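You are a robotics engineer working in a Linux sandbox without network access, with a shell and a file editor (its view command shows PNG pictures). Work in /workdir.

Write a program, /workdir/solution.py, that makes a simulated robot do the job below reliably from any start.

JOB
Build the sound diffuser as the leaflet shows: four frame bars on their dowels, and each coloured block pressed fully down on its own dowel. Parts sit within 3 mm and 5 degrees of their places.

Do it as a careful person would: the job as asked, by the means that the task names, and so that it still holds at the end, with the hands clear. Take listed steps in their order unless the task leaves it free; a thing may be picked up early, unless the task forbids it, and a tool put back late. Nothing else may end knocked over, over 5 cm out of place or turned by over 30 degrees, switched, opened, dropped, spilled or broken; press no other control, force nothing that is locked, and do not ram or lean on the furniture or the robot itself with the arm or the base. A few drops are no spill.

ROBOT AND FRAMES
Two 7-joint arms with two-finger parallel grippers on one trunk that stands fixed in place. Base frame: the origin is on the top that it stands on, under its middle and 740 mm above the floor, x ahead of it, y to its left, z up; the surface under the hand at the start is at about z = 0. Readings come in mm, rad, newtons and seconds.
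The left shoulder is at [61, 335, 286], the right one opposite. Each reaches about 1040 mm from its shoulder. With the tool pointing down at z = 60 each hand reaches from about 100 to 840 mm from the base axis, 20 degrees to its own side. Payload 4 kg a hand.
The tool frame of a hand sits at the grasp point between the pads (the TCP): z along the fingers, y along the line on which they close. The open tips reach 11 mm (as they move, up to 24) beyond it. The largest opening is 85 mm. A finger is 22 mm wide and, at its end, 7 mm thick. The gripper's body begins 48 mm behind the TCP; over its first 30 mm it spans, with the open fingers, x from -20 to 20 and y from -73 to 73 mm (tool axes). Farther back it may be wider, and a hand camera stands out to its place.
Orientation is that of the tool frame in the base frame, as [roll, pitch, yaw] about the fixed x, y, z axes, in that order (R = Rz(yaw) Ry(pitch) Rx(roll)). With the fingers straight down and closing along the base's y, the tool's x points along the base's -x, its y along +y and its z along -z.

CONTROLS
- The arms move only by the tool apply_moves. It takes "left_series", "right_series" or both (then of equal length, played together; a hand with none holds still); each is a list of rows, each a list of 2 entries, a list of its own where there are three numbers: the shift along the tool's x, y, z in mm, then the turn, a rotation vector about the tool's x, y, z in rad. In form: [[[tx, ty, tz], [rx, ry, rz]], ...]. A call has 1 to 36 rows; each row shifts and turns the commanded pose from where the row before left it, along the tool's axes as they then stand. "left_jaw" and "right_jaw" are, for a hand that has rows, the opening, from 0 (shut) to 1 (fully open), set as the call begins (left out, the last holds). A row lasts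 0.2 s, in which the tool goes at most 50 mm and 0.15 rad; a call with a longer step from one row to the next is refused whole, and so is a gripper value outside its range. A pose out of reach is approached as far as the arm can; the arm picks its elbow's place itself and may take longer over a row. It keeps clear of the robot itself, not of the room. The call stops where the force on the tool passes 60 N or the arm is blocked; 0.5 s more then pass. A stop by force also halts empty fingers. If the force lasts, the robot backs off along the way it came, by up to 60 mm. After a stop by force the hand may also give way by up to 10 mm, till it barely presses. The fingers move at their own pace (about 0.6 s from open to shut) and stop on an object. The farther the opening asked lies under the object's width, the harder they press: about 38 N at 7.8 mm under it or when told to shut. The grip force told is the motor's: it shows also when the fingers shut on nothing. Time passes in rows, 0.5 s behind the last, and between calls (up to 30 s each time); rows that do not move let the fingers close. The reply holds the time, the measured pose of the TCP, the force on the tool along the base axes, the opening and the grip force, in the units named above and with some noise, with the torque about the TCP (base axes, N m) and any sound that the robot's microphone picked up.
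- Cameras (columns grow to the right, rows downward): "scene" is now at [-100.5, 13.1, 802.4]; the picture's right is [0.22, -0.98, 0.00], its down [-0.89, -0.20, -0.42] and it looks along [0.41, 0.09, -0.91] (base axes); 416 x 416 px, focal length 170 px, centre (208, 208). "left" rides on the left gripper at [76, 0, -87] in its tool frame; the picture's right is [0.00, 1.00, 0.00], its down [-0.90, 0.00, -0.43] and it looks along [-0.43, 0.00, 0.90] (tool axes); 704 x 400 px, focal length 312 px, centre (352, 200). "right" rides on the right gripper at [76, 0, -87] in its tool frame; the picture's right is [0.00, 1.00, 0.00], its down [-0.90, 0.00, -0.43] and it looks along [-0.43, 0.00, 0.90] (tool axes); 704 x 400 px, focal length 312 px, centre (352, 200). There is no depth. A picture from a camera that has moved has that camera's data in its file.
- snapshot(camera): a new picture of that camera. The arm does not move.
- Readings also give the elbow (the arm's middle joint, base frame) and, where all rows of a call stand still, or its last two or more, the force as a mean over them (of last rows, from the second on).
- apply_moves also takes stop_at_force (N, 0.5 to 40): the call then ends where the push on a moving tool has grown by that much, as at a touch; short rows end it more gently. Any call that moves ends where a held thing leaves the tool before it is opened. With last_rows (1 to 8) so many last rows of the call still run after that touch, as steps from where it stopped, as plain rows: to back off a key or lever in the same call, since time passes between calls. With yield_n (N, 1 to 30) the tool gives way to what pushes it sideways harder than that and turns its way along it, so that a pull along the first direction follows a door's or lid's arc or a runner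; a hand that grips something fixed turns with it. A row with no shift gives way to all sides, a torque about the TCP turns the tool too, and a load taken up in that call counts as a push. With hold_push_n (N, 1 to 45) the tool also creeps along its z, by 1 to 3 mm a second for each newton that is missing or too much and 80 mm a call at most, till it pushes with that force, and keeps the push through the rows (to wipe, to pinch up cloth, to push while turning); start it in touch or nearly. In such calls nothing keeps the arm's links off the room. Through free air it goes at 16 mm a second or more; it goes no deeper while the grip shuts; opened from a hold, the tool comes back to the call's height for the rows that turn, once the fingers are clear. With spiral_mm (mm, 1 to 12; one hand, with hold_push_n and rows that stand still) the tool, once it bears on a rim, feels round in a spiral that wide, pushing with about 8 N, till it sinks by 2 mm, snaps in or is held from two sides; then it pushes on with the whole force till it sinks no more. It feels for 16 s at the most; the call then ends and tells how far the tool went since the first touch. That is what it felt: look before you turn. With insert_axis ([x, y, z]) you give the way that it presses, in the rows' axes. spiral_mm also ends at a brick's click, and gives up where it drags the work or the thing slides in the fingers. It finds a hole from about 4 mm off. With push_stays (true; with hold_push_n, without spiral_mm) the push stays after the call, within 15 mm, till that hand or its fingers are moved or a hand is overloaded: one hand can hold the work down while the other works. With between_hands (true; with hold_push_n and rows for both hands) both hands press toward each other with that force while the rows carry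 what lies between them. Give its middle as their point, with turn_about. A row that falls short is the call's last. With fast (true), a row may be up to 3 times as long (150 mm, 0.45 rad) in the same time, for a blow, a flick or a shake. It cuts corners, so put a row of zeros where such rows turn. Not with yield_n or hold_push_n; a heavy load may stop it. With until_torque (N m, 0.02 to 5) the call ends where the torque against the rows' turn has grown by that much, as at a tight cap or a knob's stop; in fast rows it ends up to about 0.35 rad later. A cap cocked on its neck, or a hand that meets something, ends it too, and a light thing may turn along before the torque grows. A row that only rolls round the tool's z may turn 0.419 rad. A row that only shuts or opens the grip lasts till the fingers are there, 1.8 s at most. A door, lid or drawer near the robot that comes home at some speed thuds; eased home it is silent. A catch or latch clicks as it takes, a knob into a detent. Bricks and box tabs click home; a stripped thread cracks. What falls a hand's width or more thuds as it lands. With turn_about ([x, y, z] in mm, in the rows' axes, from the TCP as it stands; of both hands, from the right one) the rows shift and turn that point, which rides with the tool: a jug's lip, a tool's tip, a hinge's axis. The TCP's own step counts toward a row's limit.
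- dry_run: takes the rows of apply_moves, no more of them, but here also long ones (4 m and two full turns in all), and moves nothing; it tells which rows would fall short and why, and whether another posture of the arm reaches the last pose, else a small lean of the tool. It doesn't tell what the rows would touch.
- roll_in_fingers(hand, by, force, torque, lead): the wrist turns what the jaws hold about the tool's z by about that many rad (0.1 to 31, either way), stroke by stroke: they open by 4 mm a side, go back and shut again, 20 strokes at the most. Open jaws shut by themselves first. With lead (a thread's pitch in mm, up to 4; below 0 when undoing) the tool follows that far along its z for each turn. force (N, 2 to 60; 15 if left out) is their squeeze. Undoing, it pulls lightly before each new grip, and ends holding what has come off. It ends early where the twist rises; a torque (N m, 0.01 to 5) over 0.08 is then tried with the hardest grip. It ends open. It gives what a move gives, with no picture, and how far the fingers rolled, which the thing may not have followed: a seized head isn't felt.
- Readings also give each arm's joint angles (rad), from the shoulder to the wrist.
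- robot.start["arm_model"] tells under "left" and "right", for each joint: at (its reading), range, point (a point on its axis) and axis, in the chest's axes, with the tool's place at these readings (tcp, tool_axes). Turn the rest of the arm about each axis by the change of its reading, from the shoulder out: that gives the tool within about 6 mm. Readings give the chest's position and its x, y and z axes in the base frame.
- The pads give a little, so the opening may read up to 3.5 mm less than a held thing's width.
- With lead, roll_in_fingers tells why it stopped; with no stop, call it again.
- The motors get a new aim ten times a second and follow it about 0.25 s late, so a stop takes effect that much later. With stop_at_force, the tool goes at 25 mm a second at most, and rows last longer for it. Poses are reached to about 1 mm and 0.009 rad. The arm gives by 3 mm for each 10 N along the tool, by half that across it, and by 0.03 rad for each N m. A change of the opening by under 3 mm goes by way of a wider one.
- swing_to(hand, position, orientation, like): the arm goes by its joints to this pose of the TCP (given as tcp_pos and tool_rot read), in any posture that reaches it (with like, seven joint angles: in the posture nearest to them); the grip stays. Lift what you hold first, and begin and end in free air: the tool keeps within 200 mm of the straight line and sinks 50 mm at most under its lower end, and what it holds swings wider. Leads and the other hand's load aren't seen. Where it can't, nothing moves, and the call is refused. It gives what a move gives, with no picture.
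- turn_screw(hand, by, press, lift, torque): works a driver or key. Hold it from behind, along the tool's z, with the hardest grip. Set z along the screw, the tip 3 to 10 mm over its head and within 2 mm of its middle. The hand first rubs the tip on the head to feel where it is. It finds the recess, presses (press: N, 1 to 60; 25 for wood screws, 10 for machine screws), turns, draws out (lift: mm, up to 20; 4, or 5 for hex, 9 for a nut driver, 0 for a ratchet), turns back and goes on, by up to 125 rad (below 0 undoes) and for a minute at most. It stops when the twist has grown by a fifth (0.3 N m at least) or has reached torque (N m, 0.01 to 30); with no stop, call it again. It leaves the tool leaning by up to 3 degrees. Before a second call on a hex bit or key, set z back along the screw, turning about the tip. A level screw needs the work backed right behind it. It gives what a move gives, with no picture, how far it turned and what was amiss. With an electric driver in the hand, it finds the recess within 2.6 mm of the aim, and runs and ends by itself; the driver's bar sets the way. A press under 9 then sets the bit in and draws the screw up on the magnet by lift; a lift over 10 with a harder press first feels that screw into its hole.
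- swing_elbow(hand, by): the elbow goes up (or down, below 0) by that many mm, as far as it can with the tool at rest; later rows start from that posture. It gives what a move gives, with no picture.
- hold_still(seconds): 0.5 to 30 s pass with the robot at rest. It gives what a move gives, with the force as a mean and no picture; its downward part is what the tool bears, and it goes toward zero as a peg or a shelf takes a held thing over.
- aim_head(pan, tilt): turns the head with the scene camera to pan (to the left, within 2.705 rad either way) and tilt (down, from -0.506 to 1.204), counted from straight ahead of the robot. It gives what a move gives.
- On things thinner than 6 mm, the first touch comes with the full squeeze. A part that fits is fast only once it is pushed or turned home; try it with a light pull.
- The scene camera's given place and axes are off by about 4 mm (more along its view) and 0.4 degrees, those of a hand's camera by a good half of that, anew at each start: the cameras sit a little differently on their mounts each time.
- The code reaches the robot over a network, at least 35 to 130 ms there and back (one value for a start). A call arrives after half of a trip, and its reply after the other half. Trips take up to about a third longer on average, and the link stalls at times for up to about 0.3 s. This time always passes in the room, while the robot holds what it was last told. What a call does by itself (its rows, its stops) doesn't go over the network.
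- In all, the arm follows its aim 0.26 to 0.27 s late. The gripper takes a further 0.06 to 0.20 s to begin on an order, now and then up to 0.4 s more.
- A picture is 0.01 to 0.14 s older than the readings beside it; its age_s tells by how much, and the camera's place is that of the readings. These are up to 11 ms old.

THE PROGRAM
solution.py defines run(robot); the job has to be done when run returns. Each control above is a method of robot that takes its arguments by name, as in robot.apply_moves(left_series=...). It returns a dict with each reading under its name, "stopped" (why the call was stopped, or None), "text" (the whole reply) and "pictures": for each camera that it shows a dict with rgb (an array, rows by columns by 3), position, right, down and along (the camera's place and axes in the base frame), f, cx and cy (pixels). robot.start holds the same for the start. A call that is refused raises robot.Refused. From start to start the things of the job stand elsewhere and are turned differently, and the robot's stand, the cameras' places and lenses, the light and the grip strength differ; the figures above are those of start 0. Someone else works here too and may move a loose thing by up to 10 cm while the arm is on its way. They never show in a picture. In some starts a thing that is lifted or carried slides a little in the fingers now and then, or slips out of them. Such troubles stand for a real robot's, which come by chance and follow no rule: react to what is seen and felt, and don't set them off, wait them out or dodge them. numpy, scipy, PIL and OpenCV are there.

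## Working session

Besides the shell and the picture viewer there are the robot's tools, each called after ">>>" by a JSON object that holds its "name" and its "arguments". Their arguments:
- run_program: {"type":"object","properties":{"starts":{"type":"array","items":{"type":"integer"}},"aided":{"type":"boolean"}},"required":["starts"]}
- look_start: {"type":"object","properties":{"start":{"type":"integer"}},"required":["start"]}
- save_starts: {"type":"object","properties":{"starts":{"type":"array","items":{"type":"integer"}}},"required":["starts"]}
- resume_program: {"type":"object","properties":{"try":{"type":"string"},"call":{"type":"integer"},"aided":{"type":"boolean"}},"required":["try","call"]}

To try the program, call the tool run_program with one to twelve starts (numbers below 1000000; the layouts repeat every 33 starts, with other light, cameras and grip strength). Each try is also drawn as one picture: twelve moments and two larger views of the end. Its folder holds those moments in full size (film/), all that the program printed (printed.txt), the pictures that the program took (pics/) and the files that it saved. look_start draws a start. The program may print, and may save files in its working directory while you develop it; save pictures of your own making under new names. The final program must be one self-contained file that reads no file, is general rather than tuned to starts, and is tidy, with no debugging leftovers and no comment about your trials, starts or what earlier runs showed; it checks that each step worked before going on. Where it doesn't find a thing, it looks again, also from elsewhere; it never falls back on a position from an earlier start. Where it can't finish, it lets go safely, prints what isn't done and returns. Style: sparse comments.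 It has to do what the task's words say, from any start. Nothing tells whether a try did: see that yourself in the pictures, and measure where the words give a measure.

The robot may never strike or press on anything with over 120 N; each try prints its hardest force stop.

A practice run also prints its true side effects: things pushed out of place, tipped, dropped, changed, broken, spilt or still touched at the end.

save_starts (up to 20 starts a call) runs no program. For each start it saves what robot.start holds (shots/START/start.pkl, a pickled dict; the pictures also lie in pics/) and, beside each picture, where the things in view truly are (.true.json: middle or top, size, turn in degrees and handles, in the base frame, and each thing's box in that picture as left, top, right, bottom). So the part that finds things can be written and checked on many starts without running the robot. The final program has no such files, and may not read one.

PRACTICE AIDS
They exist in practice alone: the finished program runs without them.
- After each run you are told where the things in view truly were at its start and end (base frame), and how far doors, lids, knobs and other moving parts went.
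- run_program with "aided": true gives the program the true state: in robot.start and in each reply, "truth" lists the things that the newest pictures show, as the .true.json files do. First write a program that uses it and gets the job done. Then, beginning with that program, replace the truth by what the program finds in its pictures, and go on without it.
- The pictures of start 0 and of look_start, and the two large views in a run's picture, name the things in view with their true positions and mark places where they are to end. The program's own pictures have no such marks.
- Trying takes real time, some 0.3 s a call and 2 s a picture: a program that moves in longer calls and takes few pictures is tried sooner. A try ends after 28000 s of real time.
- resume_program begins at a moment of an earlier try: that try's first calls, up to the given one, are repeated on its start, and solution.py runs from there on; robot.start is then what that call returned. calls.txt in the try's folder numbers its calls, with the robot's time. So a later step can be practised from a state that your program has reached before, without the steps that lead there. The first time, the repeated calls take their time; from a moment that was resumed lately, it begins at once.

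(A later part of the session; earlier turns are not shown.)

```bash
cd /workdir && cat src/e_plan.py src/f_rig.py
```

```text
SAFE_HEIGHT = 142.0
PICK_ROOM, TIGHT_ROOM, RELEASE_ROOM, SHOVE_ROOM = 16.0, 8.0, 6.0, 7.0
TILTS = (0, 0.15, -0.15, 0.3, -0.3, 0.45, -0.45, -0.6, 0.6, -0.8, -1.0, -1.15)


def pointing(x, y, z, yaw, tilt=0.0):
    """A tool pose with the fingers down, tilted about the line on which they close."""
    return flat(x, y, z, yaw) @ pose(turn=(0, PI + tilt, 0))


def heading(tool):
    yaw = math.atan2(-tool[0, 1], tool[1, 1])
    return yaw, math.atan2(-tool[:2, 2] @ (math.cos(yaw), math.sin(yaw)), -tool[2, 2])


def level(tool):
    return pointing(*tool[:3, 3], *heading(tool))


def backed_off(tool, by):
    """The pose from which the open fingers slide down round a part."""
    up = (0, 0, 1) - tool[2, 1] * tool[:3, 1]
    return pose(by * up / np.linalg.norm(up)) @ tool


def joints(hand, tool):
    """The joint angles with the elbow up, and the wrist's distance from the shoulder."""
    wrist = tool[:3, 3] - WRIST * tool[:3, 2] - SHOULDER[hand]
    distance, side = np.linalg.norm(wrist), 1 if hand == "left" else -1
    swing = math.atan2(wrist[1], wrist[0])
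    elbow = math.acos(np.clip((distance ** 2 - UPPER_ARM ** 2 - FOREARM ** 2) / (2 * UPPER_ARM * FOREARM), -1, 1))
    lift = (math.atan2(math.hypot(*wrist[:2]), wrist[2])
            - math.atan2(FOREARM * math.sin(elbow), UPPER_ARM + FOREARM * math.cos(elbow)))
    R = inv(flat(0, 0, 0, swing) @ pose(turn=(0, lift + elbow, 0))) @ tool
    twist, bend, roll = math.atan2(R[1, 2], R[0, 2]), math.acos(np.clip(R[2, 2], -1, 1)), math.atan2(-R[2, 1], R[2, 0])
    return [-side * swing, lift, 0.0, elbow, side * twist, bend, side * roll], distance


def reach_slack(hand, tool):
    """Below 0 out of reach, from 1 on well within it."""
    (swing, _, _, _, twist, bend, roll), distance = joints(hand, tool)
    return min((distance - 252) / 40, (724 - distance) / 50, (2.75 - abs(roll)) / 0.5, (1.97 - bend) / 0.2,
               (bend - 0.2) / 0.3, (2.0 - abs(twist)) / 0.5, (2.2 - abs(swing)) / 0.4)


@functools.lru_cache(None)
def hand_points(width, room):
    boxes = [(box, 7) for w in (width, min(85, width + room)) for box in fingers(w)] + [(box, 14) for box in HAND_BODY]
    points = np.vstack([box.surface(step)[0] for box, step in boxes])
    return points[np.unique(np.round(points / 2), axis=0, return_index=True)[1]]


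def clearance(points, obstacles):
    """The least room between the points and the (box, margin) obstacles, up to 20 mm."""
    room, low, high = 20.0, points.min(0), points.max(0)
    for box, margin in obstacles:
        extent = abs(box.T[:3, :3]) @ box.size / 2 + room + margin
        if (box.middle + extent > low).all() and (box.middle - extent < high).all():
            near = points[(abs(points - box.middle) < extent).all(1)]
            if len(near):
                room = min(room, box.distance(near).min() - margin)
    return room


def outline(tool, held=None):
    points = hand_points(36, PICK_ROOM)
    return carry(tool, np.vstack([points, held.corners()]) if held else points)


def hover(tool, held, height, least=50):
    """The pose above in which the hand and its load are clear of this height."""
    return raised(tool, max(height - outline(tool, held)[:, 2].min(), least))


def robot_room(hand, points):
    """How far the points keep from the columns of the arms and of the head."""
    columns = [(*SHOULDER[h][:2], 60, 350 if h == hand else 750) for h in HANDS] + [(-15, 0, 64, 900)]
    return min(np.hypot(points[:, 0] - x, points[:, 1] - y).min(initial=200, where=points[:, 2] < top) - radius
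               for x, y, radius, top in columns)


def pose_cost(hand, tool, held, room, obstacles):
    """What it costs to grip or let go of the held part at this pose."""
    slack, tilt = reach_slack(hand, tool), heading(tool)[1]
    if slack < 0 or not -1.25 < tilt < 0.85:
        return math.inf
    above = hover(tool, held, SAFE_HEIGHT)
    slack = min(slack, reach_slack(hand, above), *(robot_room(hand, outline(T)) / 15 for T in (tool, above)))
    if slack < 0:
        return math.inf
    way = [tool] + [backed_off(tool, by) for by in (20, 45) if abs(tool[2, 1]) > 0.03]
    free = min(clearance(carry(T, hand_points(grip_width(held), room)), obstacles) for T in way)
    if free < 0:
        return math.inf
    return 3 * max(0, 1 - slack) ** 2 + 3 * max(0, 1 - free / 7) ** 2 + 2 * tilt ** 2


def grip_width(held):
    return float(held.size[np.argmax(abs(held.T[1, :3]))])


def grips(part):
    """Ways to take the part as (cost, tool pose), cheapest first."""
    up, found = int(np.argmax(abs(part.T[2, :3]))), []
    height, down = part.size[up], -part.T[:3, up] * np.sign(part.T[2, up])
    for axis in (a for a in range(3) if a != up and part.size[a] < 65):
        other = 3 - axis - up
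        spare = int((part.size[other] / 2 - 16) / 13)
        depths = (14.5, 10, 7) if height < 20 else [d for d in (35, 29, 21, 13) if d < height - 5]
        for sign, tilt, depth, shift in itertools.product((1, -1), TILTS, depths, range(-spare, spare + 1)):
            tool = pose(part.middle + 13 * shift * part.T[:3, other] - (height - depth) / 2 * down)
            tool[:3, :3] = np.column_stack([np.cross(sign * part.T[:3, axis], down), sign * part.T[:3, axis], down])
            tool = tool @ pose(turn=(0, tilt, 0)) @ pose((0, 0, depth / 2 - 8 * abs(tilt) - tip_reach(part.size[axis])))
            cost = abs(tilt) + 100 / depth - 100 / depths[0] + (0.6 if part.kind == "bar" else 0.15) * abs(shift)
            found.append((cost + 3 * abs(tool[2, 1]), tool))
    return sorted(found, key=lambda grip: grip[0])


def grip_depth(held):
    """How far the part reaches in between the fingers."""
    points = held.surface(4)[0]
    return tip_reach(grip_width(held)) - points[abs(points[:, 0]) < 11, 2].min(initial=99)


def turns(part):
    count = 2 if part.kind == "bar" else 4
    return [part.T @ flat(0, 0, 0, 2 * PI * k / count) for k in range(count)]


def flips_needed(part):
    """How many quarter turns in the hand bring the part's holes to face down."""
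    if part.T[2, 2] > 0.7:
        return 0
    return 1 if (abs(part.T[2, 0]) > 0.7 if part.kind == "bar" else part.T[2, 2] > -0.7) else 2


def on_dowel(part, target):
    """Whether the part needs nothing but a push to get to this pose on the board."""
    off = part.middle - target[:3, 3]
    return math.hypot(*off[:2]) < 3 and abs(off[2]) < 7 and angle(part.T, target) < 0.07


class Target:
    """A pose in which a part may be set down: on a place of the board, or aside, to be taken on from there."""

    def __init__(self, T, place=None, cost=0.0, look_ahead=None):
        self.T, self.place, self.cost, self.look_ahead = T, place, cost, look_ahead

    def onward_cost(self):
        return self.look_ahead(self.T) if self.look_ahead else 0.0


class Plan:
    """A hand takes the part at the pose pick and sets it down at the target."""

    def __init__(self, cost, hand, part, pick, room, target):
        self.cost, self.hand, self.part, self.pick, self.room = cost, hand, part, pick, room
        self.target, self.place = target.T, target.place
        self.held = part.at(inv(pick) @ part.T)
        self.drop = level(target.T @ inv(self.held.T))
        self.on_dowel = target.place is not None and on_dowel(part, target.T)


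class Shove(Plan):
    """A hand pushes the part, from the pose pick, out of a spot where the fingers have no room."""


def is_banned(hand, tool, banned):
    return any(h == hand and gap(T, tool) < 30 and angle(T, tool) < 0.1 for h, T in banned)


def best_drop(hand, held, targets, obstacles, bound=math.inf):
    """The cheapest of the targets for a held part, with its cost, or None."""
    best, back = None, inv(held.T)
    for target in targets:
        tool = target.T @ back
        if target.cost < bound and abs(tool[2, 1]) < 0.4 and tool[2, 2] < -0.3:
            cost = target.cost + pose_cost(hand, level(tool), held, RELEASE_ROOM, obstacles)
            if cost < bound and (cost := cost + target.onward_cost) < bound:
                best, bound = (cost, target), cost - 0.1
    return best


def best_plan(part, targets, obstacles, hand_costs, banned=(), bound=math.inf):
    """The cheapest plan that brings the part to one of the targets, or None."""
    best, targets = None, sorted(targets, key=lambda target: target.cost)
    for (own, pick), (hand, extra) in itertools.product(grips(part), hand_costs.items()):
        if own + extra >= bound or is_banned(hand, pick, banned):
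            continue
        held = part.at(inv(pick) @ part.T)
        cost, room = pose_cost(hand, pick, held, PICK_ROOM, obstacles), PICK_ROOM
        if 1.5 < cost:
            cost, room = min((cost, room), (1.5 + pose_cost(hand, pick, held, TIGHT_ROOM, obstacles), TIGHT_ROOM))
        cost += own + extra
        if drop := cost < bound and best_drop(hand, held, targets, obstacles, bound - cost):
            best = Plan(cost + drop[0], hand, part, pick, room, drop[1])
            bound = best.cost - 0.1
    return best


def shoves(part):
    """Poses in which the shut fingers touch one of the part's sides, with the way in which they push it."""
    for axis, sign, side, tilt, offset in itertools.product(range(3), (1, -1), (1, -1), (0, 0.35, -0.35), (0, 8, -8)):
        way, face = sign * part.T[:3, axis] * (1, 1, 0), part.corners()[CORNERS[:, axis] == -sign]
        if np.linalg.norm(way) > 0.6:
            way /= np.linalg.norm(way)
            tip = face.mean(0) + way * (min((face - face.mean(0)) @ way) - 14) + offset * np.cross(way, (0, 0, 1))
            tool = pointing(*tip[:2], face[:, 2].min() + 7, math.atan2(way[1], way[0]) + side * PI / 2, tilt)
            yield abs(offset) / 16, tool @ pose((0, 0, -tip_reach(0))), way


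def best_shove(part, obstacles, banned, check):
    """The cheapest plan that pushes the part to a spot which passes the check, or None."""
    plans, nothing, points = [], Box(np.eye(4), (0, 0, 0)), part.surface(9)[0]
    beside = [(box, min(0, box.distance(points).min()) - 1.5) for box, _ in obstacles]
    for (own, tool, way), hand in itertools.product(shoves(part), HANDS):
        if is_banned(hand, tool, banned) or part.distance(carry(tool, hand_points(0, 0))).min() < -1:
            continue
        cost = pose_cost(hand, pose(-SHOVE_ROOM * way) @ tool, nothing, 0, obstacles)
        for length in range(15, 151, 15):
            cost = max(cost, pose_cost(hand, pose(length * way) @ tool, nothing, 0, obstacles))
            if cost == math.inf or clearance(points + length * way, beside) < 0:
                break
            if length % 30 == 0:
                target = Target(pose(length * way) @ part.T)
                plans.append(Shove(own + cost + length / 100, hand, part, tool, 0, target))
    passes = functools.lru_cache(None)(lambda *spot: check(pose(spot - part.middle) @ part.T))
    return next((p for p in sorted(plans, key=lambda p: p.cost) if passes(*p.target[:3, 3].round())), None)


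def open_air(hand, point):
    """The nearest spot over which the upright hand can turn freely."""
    spot, shoulder = np.array(point[:2], float), SHOULDER[hand][:2]
    for _ in range(3):
        for column in (shoulder * (1, -1), np.array([-15.0, 0])):
            spot[0] = max(spot[0], column[0] + math.sqrt(max(0, 195 ** 2 - (spot[1] - column[1]) ** 2)))
        spot[0] = min(spot[0], 460)
        radius = np.linalg.norm(spot - shoulder)
        spot = shoulder + (spot - shoulder) * np.clip(radius, 290, 620) / radius
    return spot


def overlook(hand, point, z, turn):
    """A pose for a look from over the point, with the hand turned by so much from its middle posture."""
    spot, shoulder = open_air(hand, point), SHOULDER[hand]
    swing = math.atan2(spot[1] - shoulder[1], spot[0] - shoulder[0])
    return pointing(*spot, z, swing + PI - turn * np.sign(shoulder[1]))


def route(hand, start, goal, held, height):
    """Poses from one hovering pose to another, upright in between and round the hand's own shoulder."""
    ends, height = [], hover(pointing(0, 0, 0, 0), held, height + 10)[2, 3]
    for tool in (start, goal):
        out = open_air(hand, tool[:3, 3]) - SHOULDER[hand][:2]
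        swing = math.atan2(out[1], out[0])
        ends.append([np.linalg.norm(out), swing, max(tool[2, 3], height), (heading(tool)[0] - swing) % (2 * PI)])
    path = []
    for radius, swing, z, yaw in np.linspace(*ends, 7):
        spot = open_air(hand, SHOULDER[hand][:2] + radius * np.array([math.cos(swing), math.sin(swing)]))
        path.append(pointing(*spot, z, np.clip(yaw, 0.45, 2 * PI - 0.45) + swing))
    return path + [goal]


def squared(T):
    """A part's pose in the tool frame once the pads have centred and squared it."""
    axis = T[:3, np.argmax(abs(T[1, :3]))]
    turn = np.cross(axis * np.sign(axis[1]), (0, 1, 0))
    return pose(T[:3, 3] * (1, 0, 1), turn) @ pose(-T[:3, 3]) @ T


def way_in(place, filled):
    """The height over the board at which a part meets something, and a shift that keeps a bar off its neighbours."""
    beside = [PLACES[i] for i in filled if place.distance(PLACES[i].surface(9)[0]).min() < 4]
    away = np.zeros(3)
    for bar in beside * (place.kind == "bar"):
        away += -place.T[:3, 0] if carry(inv(place.T), bar.middle)[0] > 0 else place.T[:3, 1]
    return max([DOWEL_TOP] + [box.top for box in beside]) - BOARD_TOP, 1.3 * away


PARK = {"left": pointing(230, 620, 400, PI + 0.8), "right": pointing(230, -620, 400, PI - 0.8)}


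class Setback(Exception):
    """A step did not go as planned."""


def steps_along(start, path, step, turn=0.14):
    """The start and the poses after it at which the rows of a move end."""
    poses = [start]
    for goal in path:
        start = poses[-1]
        shift, spin = carry(inv(start), goal[:3, 3]), Rotation.from_matrix((inv(start) @ goal)[:3, :3]).as_rotvec()
        count = math.ceil(max(np.linalg.norm(shift) / step, np.linalg.norm(spin) / turn) - 1e-4)
        poses += [start @ pose(shift * i / count, spin * i / count) for i in range(1, count + 1)]
    return poses


def rows_between(poses):
    changes = [inv(a) @ b for a, b in zip(poses, poses[1:])]
    return [[T[:3, 3].tolist(), Rotation.from_matrix(T[:3, :3]).as_rotvec().tolist()] for T in changes]


class Rig:
    """The robot, working with one hand at a time while the other is parked."""

    def __init__(self, robot):
        self.robot, self.reading = robot, robot.start
        self.cameras = {hand: Camera(hand) for hand in HANDS}
        self.shift = {hand: np.zeros(3) for hand in HANDS}
        self.hand = self.aim = self.held = None
        self.stops, self.heard, self.safe_height = [], "", SAFE_HEIGHT

    def read(self, name):
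        return self.reading[f"{self.hand}_{name}"]

    def measured(self):
        T = pose(self.read("tcp_pos"))
        T[:3, :3] = Rotation.from_euler("xyz", self.read("tool_rot")).as_matrix()
        return T

    @property
    def tool(self):
        """Where the tool is, in the same terms as its camera's pictures."""
        return pose(self.shift[self.hand]) @ self.measured()

    def holds(self):
        return self.held is not None and abs(self.read("width") + 1 - grip_width(self.held)) < 3

    def check_hold(self):
        if self.held and not self.holds():
            raise Setback(f"the {self.held.kind} part slipped out")

    def begin(self):
        for self.hand in HANDS:
            self.aim = self.measured()
            x, _, z = self.aim[:3, 3]
            self.move(pose((min(450 - x, 0), 0, 400 - z)) @ self.aim, opening=85)
        for self.hand in reversed(HANDS):
            self.swing_home()

    def swing_home(self):
        """Brings the arm to its parking pose in a known posture, if the robot finds a way."""
        park = PARK[self.hand]
        try:
            self.reading = self.robot.swing_to(
                hand=self.hand, position=park[:3, 3].tolist(), like=[float(q) for q in joints(self.hand, park)[0]],
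                orientation=Rotation.from_matrix(park[:3, :3]).as_euler("xyz").tolist())
            self.aim = park
        except self.robot.Refused:
            self.travel(park)

    def use(self, hand):
        if hand != self.hand:
            self.park()
            self.hand, self.aim = hand, PARK[hand]

    def park(self):
        if gap(self.aim, PARK[self.hand]) > 1:
            self.move(*route(self.hand, self.aim, PARK[self.hand], None, 2 * SAFE_HEIGHT))
            self.swing_home()

    def move(self, *path, opening=None, step=40, rest=0, **options):
        """Moves straight from pose to pose. Tells whether the arm got there unhindered."""
        poses = steps_along(self.aim, path, step)
        poses += poses[-1:] * rest
        if opening is not None:
            options[self.hand + "_jaw"] = min(1.0, opening / 85)
        for first in range(0, len(poses) - 1, 36):
            stretch = poses[first:first + 37]
            try:
                self.reading = self.robot.apply_moves(**{self.hand + "_series": rows_between(stretch)}, **options)
            except self.robot.Refused as why:
                raise Setback(f"a move was refused: {why}") from why
            start, self.aim = self.aim, stretch[-1]
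            self.heard += str(self.reading.get("heard", ""))
            trace(self, options)  #D
            if "on the row's line" in self.reading["text"] and gap(start, self.aim) > 0.1:
                way = (self.aim - start)[:3, 3] / gap(start, self.aim)
                self.aim = pose(way * ((self.measured() - self.aim)[:3, 3] @ way)) @ self.aim
                return False
            if self.reading["stopped"] or any("out of reach" in key for key in self.reading):
                self.aim = self.measured()
                return False
        if np.linalg.norm(self.read("wrist_force")) < 3:
            self.stops.append((self.measured(), self.aim))
        return True

    def placing(self, point, spot):
        """The aim that brings a point riding with the tool to the spot, allowing for the arm's recent errors."""
        errors = [carry(got, point) - carry(aim, point) for got, aim in self.stops[-4:]
                  if gap(aim, self.aim) < 25 and angle(aim, self.aim) < 1e-4]
        error = self.shift[self.hand] + (np.mean(errors, 0) if errors else 0)
        return pose(spot - error - carry(self.aim, point)) @ self.aim

    def bring(self, point, spot, **options):
        return self.move(self.placing(point, spot), **options)

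    def over(self, tool, least=50):
        return hover(tool, self.held, self.safe_height, least)

    def travel(self, goal, **options):
        if not self.move(*route(self.hand, self.aim, goal, self.held, self.safe_height), **options):
            self.check_hold()
            raise Setback("the arm was held up on its way")
        if gap(self.measured(), goal) > 5 or angle(self.measured(), goal) > 0.025:
            self.aim = self.measured()
            self.move(goal)

    def rise(self):
        if outline(self.aim, self.held)[:, 2].min() < self.safe_height - 5:
            way = [backed_off(self.aim, by) for by in (7, 20, 45)]
            self.move(*way, self.over(way[-1], 0))

    def set_jaws(self, opening):
        self.move(opening=opening, rest=4)

    def can_follow(self, path):
        try:
            reply = self.robot.dry_run(**{self.hand + "_series": rows_between(steps_along(self.aim, path, 400, 1.0))})
        except self.robot.Refused:
            return True
        if any("fall short" in key for key in reply): note("DRY", reply["text"][:300])  #D
        return not any("fall short" in key for key in reply)

    def look(self):
        picture = self.robot.snapshot(camera=self.hand)["pictures"][self.hand]
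        links = arm_links(self.robot.start["arm_model"], self.reading)
        view = View(picture, self.cameras[self.hand], self.read("width"), links)
        self.shift[self.hand] = view.tool[:3, 3] - self.read("tcp_pos")
        keep(self, view)  #D
        return view

    def look_from(self, goal):
        """A picture of the table from this pose, with whatever the hand holds masked out."""
        self.travel(goal, opening=None if self.held else 85)
        view = self.look()
        if self.held:
            view.clear *= 1 - view.cover([self.held.at(view.tool @ self.held.T)], 4)
        return view

    def look_round(self, point, heights=(290, 290, 290), turns=(1.7, 0, -1.7)):
        return [self.look_from(overlook(self.hand, point, z, turn)) for z, turn in zip(heights, turns)]
```

```bash
cd /workdir && sed -n 1,300p src/g_job.py
```

```text
SURVEY = ((300, 370, 0, 0), (480, 350, 0, 0), (400, 90, PI, 0), (250, 90, PI, 0.3))
SURVEY_SHIFTS = ((0, 0, 0), (30, -50, -40), (-10, 50, -70))
BARE_BOARD = Shape([PLATE], [hole for bar in PLACES[:4] for hole in holes(bar)])
BOARD_FREEDOM = (20, 20, 1.5, 0.004, 0.004, 0.5)


class Bench:
    """What is known about the things on the table, and the ways of looking that keep it up to date."""

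    def __init__(self, rig):
        self.rig = rig
        self.board, self.clutter, self.filled, self.loose, self.leaflets = None, None, [], [], []
        self.overview, self.latest, self.unsure = [], [], []
        self.shifts = {hand: itertools.cycle(SURVEY_SHIFTS) for hand in HANDS}

    def placed(self, box):
        return box.at(self.board @ box.T)

    def built(self):
        return [self.placed(box) for box in assembly(self.filled).boxes]

    def others(self, *parts):
        return [p for p in self.loose if p not in parts]

    def obstacles(self, *parts, clutter=False):
        """All things but these parts, each with the margin to keep from it."""
        dowels = [Box(self.board @ pose((x, y, 25)), (7, 7, 10)) for x, y, _ in assembly(self.filled).dowels]
        return ([(box, 1) for box in (TABLE, *self.built(), *dowels)] + [(p, 2.5) for p in self.others(*parts)]
                + [(box, 8) for box in self.leaflets] + [(self.clutter, 0)] * clutter)

    def mind_height(self):
        self.rig.safe_height = max(SAFE_HEIGHT, *(box.top + 30 for box in self.loose + self.built()))

    def open_places(self):
        return [i for i in range(len(PLACES)) if i not in self.filled]

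    def missing(self):
        known = [p.kind for p in (*self.loose, self.rig.held) if p]
        counts = {kind: sum(PLACES[i].kind == kind for i in self.open_places()) - known.count(kind) for kind in STEPS}
        return {kind: count for kind, count in counts.items() if count > 0}

    def scan(self, hand):
        """Pictures of the hand's side of the table, from other spots each time."""
        self.rig.use(hand)
        side, (dx, dy, dz) = np.sign(SHOULDER[hand][1]), next(self.shifts[hand])
        views = [self.rig.look_from(pointing(x + dx, 50 + side * (y + dy), 420 + dz, PI - side * turn, tilt))
                 for x, y, turn, tilt in SURVEY]
        if self.rig.cameras[hand].table is None:
            self.rig.cameras[hand].table = table_colour(views)
        return views

    def calibrate(self):
        """Learns from the bare board how the camera sits on its mount, and which way round the board lies."""
        camera, views = self.rig.cameras[self.rig.hand], []
        if (T := find_board(self.overview)) is not None:
            views = self.rig.look_round(T[:2, 3], (210, 170, 210), (2.2, 0.7, -0.9))
            T = find_board(views, area=around(T[:2, 3], 260))
        if T is None:
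            return False
        T = refine(T, BARE_BOARD, views, reaches=(8, 6, 4, 2.9, 2, 1.5), camera=camera)[0]
        T, margin = orient_board(T, views, ())
        T, support, _ = refine(T, assembly([]), views, reaches=(2, 1.5, 1, 1), camera=camera)
        note("calibrated", T[:2, 3], math.degrees(yaw_of(T)), margin, support, camera.error[:3, 3])  #D
        if margin < 0.4 or support < 0.75:
            camera.error = np.eye(4)
            return False
        self.board = T
        self.overview += views
        return True

    def survey(self):
        waiting = list(HANDS)
        for hand in HANDS * 3:
            if hand in waiting:
                self.overview += self.scan(hand)
                if self.calibrate():
                    waiting.remove(hand)
        if waiting:
            raise Setback("the board was not made out")
        self.leaflets = find_leaflets(self.overview)
        self.loose = find_parts(self.overview, self.missing(), self.built(), self.leaflets)
        note("found", len(self.loose), sorted((round(p.match, 2), p.kind) for p in self.loose)[:3])  #D
        self.clutter = Clutter(self.overview, self.loose + self.built())
        if self.missing():
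            self.look_again(self.board[:3, 3])

    def look_again(self, point):
        """Looks round the point and, if something stays missing, round the board and over the whole table."""
        rig = self.rig
        self.latest = rig.look_round(point)
        self.update(point)
        if self.missing() and np.linalg.norm((point - self.board[:3, 3])[:2]) > 80:
            self.latest += rig.look_round(self.board[:3, 3])
            self.update(point)
        for hand in sorted(HANDS, key=lambda h: h != rig.hand):
            if self.missing() and (hand == rig.hand or not rig.held):
                self.latest += self.scan(hand)
                self.update(point)

    def update(self, point):
        """Brings all that the latest pictures show up to date. Something may have fallen near the point."""
        views = self.latest
        self.update_board(views)
        for part in list(self.loose):
            blockers = self.others(part) + self.built()
            if in_sight(part, views, blockers):
                fitted, match = fit_part(part, views, blockers, rim=0.5)
                part.T = fitted.T
                if match < 0.33:
                    note("gone", part.kind, part.middle, match)  #D
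                    self.loose.remove(part)
        known = self.loose + self.built()
        near = known + [Box(pose((*point[:2], 0)), (160, 160, 30))]
        found = find_parts(views, self.missing(), known, self.leaflets, near, self.is_clutter)
        note("refound", [(p.kind, p.middle.round(), p.T[2, :3].round(2), round(p.match, 2)) for p in found], self.missing())  #D
        self.loose += found
        self.unsure += found
        self.mind_height()

    def is_clutter(self, part):
        """Whether what looks like a part is a piece of the other things, and showed so from the beginning."""
        return self.clutter.distance(part.middle * (1, 1, 0)) < 1 and fit_part(part, self.overview, ())[1] > 0.2

    def update_board(self, views):
        shape = assembly(self.filled)
        T, support, count = refine(self.board, shape, views, self.loose, reaches=(2.9, 2, 1.5, 1.5))
        if support < 0.7 and (found := find_board(views, self.filled, around(self.board[:2, 3], 260))) is not None:
            found = flat(*found[:3, 3], yaw_of(self.board) + wrap(yaw_of(found) - yaw_of(self.board), PI / 2))
            if not self.filled:
                found = orient_board(found, views, self.loose)[0]
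            fit = refine(found, shape, views)
            T, support, count = max((T, support, count), fit, key=lambda f: f[1] * min(f[2], 300))
        note("update board", T[:2, 3], math.degrees(yaw_of(T)), support, count)  #D
        if support > 0.6 and count > 100:
            self.board = T

    def track_board(self, view, *blockers):
        """The board as this picture shows it, which takes in the arm's errors of height and lean."""
        fits = [refine(self.board, assembly(self.filled), [view], [*self.loose, *blockers], BOARD_FREEDOM, reaches)
                for reaches in ((2.9, 2.5, 2, 1.2, 1), (5, 4, 2.9, 2, 1.2, 1))]
        T, support, count = max(fits, key=lambda fit: fit[1])
        note("  board", (inv(self.board) @ T)[:3, 3], math.degrees(yaw_of(inv(self.board) @ T)), support, count)  #D
        if support < 0.6 or count < 40:
            raise Setback("the board is not where it was")
        self.board = flat(*T[:2, 3], 0, yaw_of(T))
        return T

    def track_held(self, view):
        held, support = fit_held(self.rig.held, view, self.built() + self.loose)
        if support > 0.5:
            self.rig.held = held

    def track_part(self, part, view):
        if view.eye[2] < 1.5 * part.top:  # A level view does not tell how far off a tall part stands.
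            return
        fitted, match = fit_part(part, [view], self.others(part) + self.built(), (6, 4, 2.5, 1.5, 1), rim=0)
        note("  part", fitted.middle - part.middle, math.degrees(angle(fitted.T, part.T)), match)  #D
        if match < 0.35:
            raise Setback(f"the {part.kind} part is not where it was")
        part.T = fitted.T

    def is_seated(self, index, views, board):
        """Whether the pictures show the part down on its place; None if they hardly show it."""
        place = PLACES[index].at(board @ PLACES[index].T)
        blockers = self.loose + [self.placed(PLACES[i]) for i in self.filled if i != index]
        fits = [refine(raised(place.T, lift), plain(place), views, blockers, (1, 1, 3, 0.02, 0.02, 0.01), (3, 2, 1.2, 1))
                for lift in (0, 9)]
        T, support, count = fits[int(fits[1][1] > fits[0][1] + 0.05)]
        off = np.linalg.norm(holes(place.at(T)) - holes(place), axis=1).max()
        note("  seated", index, T[:3, 3] - place.middle, off, support, fits[1][1], count)  #D
        return None if count < 20 else bool(support > 0.5 and off < 4.5)

    def confirm(self, index):
        """Looks at a part that has just been let go on its place, a second time from elsewhere if in doubt."""
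        view = self.rig.look()
        if self.is_seated(index, [view], self.track_board(view, self.placed(PLACES[index]))):
            return True
        views = self.rig.look_round(self.board[:3, 3], (230, 230, 230))
        self.update_board(views)
        return self.is_seated(index, views, self.board)

    def inspect(self):
        """Looks the whole assembly over and reopens the places whose parts are seen not to sit."""
        views = self.rig.look_round(self.board[:3, 3], (230, 230, 230))
        self.update_board(views)
        self.filled = [i for i in self.filled if self.is_seated(i, views, self.board) is not False]

    def find_holes(self, part):
        """Finds out on which side a part that was found anew has its holes."""
        rig, blockers, options = self.rig, self.others(part) + self.built(), sides(part)
        for tries_left in range(4, -1, -1):
            marks, seen = np.transpose([hole_mark(side, self.latest, blockers) for side in options])
            unseen = [side for side, weight in zip(options, seen) if weight < 0.5]
            note("  holes", part.kind, np.array([side.T[2, 2] for side in options]), marks, seen)  #D
            if marks.max() > 0.1 or len(unseen) < 2 or not tries_left:
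                break
            hand, tool = self.vantage(unseen, blockers)
            if hand is None:
                break
            rig.use(hand)
            self.latest.append(rig.look_from(tool))
            part.T = fit_part(part, self.latest, blockers, (2, 1.5))[0].T
            options = sides(part)
        part.T = options[int(np.argmax(marks + [0.003 * side.T[2, 2] for side in options]))].T

    def vantage(self, options, blockers):
        """The hand and the pose from which the holes would show best in these poses of a part."""
        view, best = copy.copy(self.latest[-1]), (0.2, None, None)
        z = self.rig.safe_height + 20
        for hand, side, turn in itertools.product(HANDS, np.arange(12) * PI / 6, (-2.2, -1.1, 0, 1.1, 2.2)):
            tool = overlook(hand, options[0].middle + (140 * math.cos(side), 140 * math.sin(side), 0), z, turn)
            view.given = tool @ view.camera.mount
            if reach_slack(hand, tool) > 0 and all(gap(view.given, old.given) > 20 for old in self.latest):
                worth = sum(min(0.7, hole_sight(option, view, blockers).sum()) for option in options)
                best = max(best, (worth - 0.15 * (hand != self.rig.hand), hand, tool), key=lambda b: b[0])
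        return best[1:]

    def free_spots(self, part):
        """Bare spots of the table with room round them, as (cost, x, y)."""
        grid = ground_grid(((100, 520), (-400, 500)))
        room = np.minimum(self.clutter.distance(grid) - 15, 110)
        for box in self.others(part) + self.built() + self.leaflets + COLUMNS + [HEAD_POLE]:
            room = np.minimum(room, np.min([box.distance(grid + (0, 0, z)) for z in (10, 60)], 0))
        room -= 0.05 * np.linalg.norm(grid - (330, 50, 0), axis=-1)
        spots = []
        for _ in range(8):
            cell = np.unravel_index(room.argmax(), room.shape)
            spots.append((max(0, 80 - room[cell]) / 25, *grid[cell][:2]))
            room[np.linalg.norm(grid - grid[cell], axis=-1) < 70] = -100
        return spots


PATIENCE = 40
SIGHT_BIAS = np.array([0.5, 0, 0])
TAPS = [(2.0, PI * k / 1.5) for k in (0, 1, 2, 0.5, 1.5, 2.5)] + [(3.4, PI * (k + 0.5) / 3) for k in range(6)]


class Job:
    def __init__(self, robot):
        self.rig = Rig(robot)
        self.bench = Bench(self.rig)
        self.banned, self.regrip, self.idle = [], False, 0

    def board_targets(self, part):
        """The open places of the part's kind over which nothing lies, in each of its turns."""
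        bench, targets = self.bench, []
        for i in bench.open_places():
            place = bench.placed(PLACES[i])
            shaft = Box(raised(place.T, 60), place.size + (0, 0, 120))
            if place.kind == part.kind and not any(overlap(p, shaft) for p in bench.others(part)):
                targets += [Target(T, i) for T in turns(place)]
        return [target for target in targets if on_dowel(part, target.T)] or targets

    def table_targets(self, part, flips, ahead=True):
        """Poses on free spots from which the part needs that many flips."""
        obstacles = [(box, 8) for box, _ in self.bench.obstacles(part, clutter=True) if box is not TABLE]
        targets, look_ahead = [], functools.partial(self.onward_cost, part) if ahead else None
        for (cost, x, y), stance, yaw in itertools.product(self.bench.free_spots(part), STANCES, np.arange(8) * PI / 4):
            aside = standing(part.kind, stance, x, y, yaw)
            if flips_needed(aside) == flips and (flips < flips_needed(part) or gap(aside.T, part.T) > 50):
                if clearance(aside.surface(15)[0], obstacles) > 0:
                    targets.append(Target(aside.T, None, cost, look_ahead))
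        return targets

    def onward_cost(self, part, T):
        """How hard it is to bring the part a step nearer to the board once it stands at T."""
        flips = flips_needed(part.at(T))
        targets = self.table_targets(part, flips - 1, False) if flips else self.board_targets(part)
        obstacles = self.bench.obstacles(part, clutter=flips > 0)
        if plan := best_plan(part.at(T), targets, obstacles, dict.fromkeys(HANDS, 0)):
            return 0 if flips else plan.cost
        return 8 if flips < flips_needed(part) else math.inf

    def is_freed(self, part, T):
        """Whether a push to T keeps the part off the clutter and gives the fingers room that they lack now."""
        clutter, obstacles = self.bench.clutter, self.bench.obstacles(part)
        if clutter.distance(part.at(T).surface(15)[0]).min() < min(5, clutter.distance(part.surface(15)[0]).min()):
            return False
        targets, hands = self.table_targets(part, flips_needed(part), False), dict.fromkeys(HANDS, 0)
        return best_plan(part.at(T), targets, obstacles, hands) and not best_plan(part, targets, obstacles, hands, self.banned)

    def cheapest(self, parts, targets_for):
        costs = {hand: 0.4 * (hand != self.rig.hand) for hand in sorted(HANDS, key=lambda h: h != self.rig.hand)}
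        best = None
        for part in parts:
            bound = best.cost - 0.1 if best else math.inf
            obstacles = self.bench.obstacles(part, clutter=targets_for != self.board_targets)
            best = best_plan(part, targets_for(part), obstacles, costs, self.banned, bound) or best
        return best

    def push(self, part):
        return best_shove(part, self.bench.obstacles(part), self.banned, functools.partial(self.is_freed, part))

    def carry_on(self, parts, kind):
        """The best way to carry one of the parts onto the board, else to a better stance or spot."""
        return (self.cheapest([p for p in parts if p.kind == kind and flips_needed(p) == 0], self.board_targets)
                or self.cheapest(parts, lambda p: self.table_targets(p, max(0, flips_needed(p) - 1)))
                or self.cheapest(parts, lambda p: self.table_targets(p, flips_needed(p))))
```

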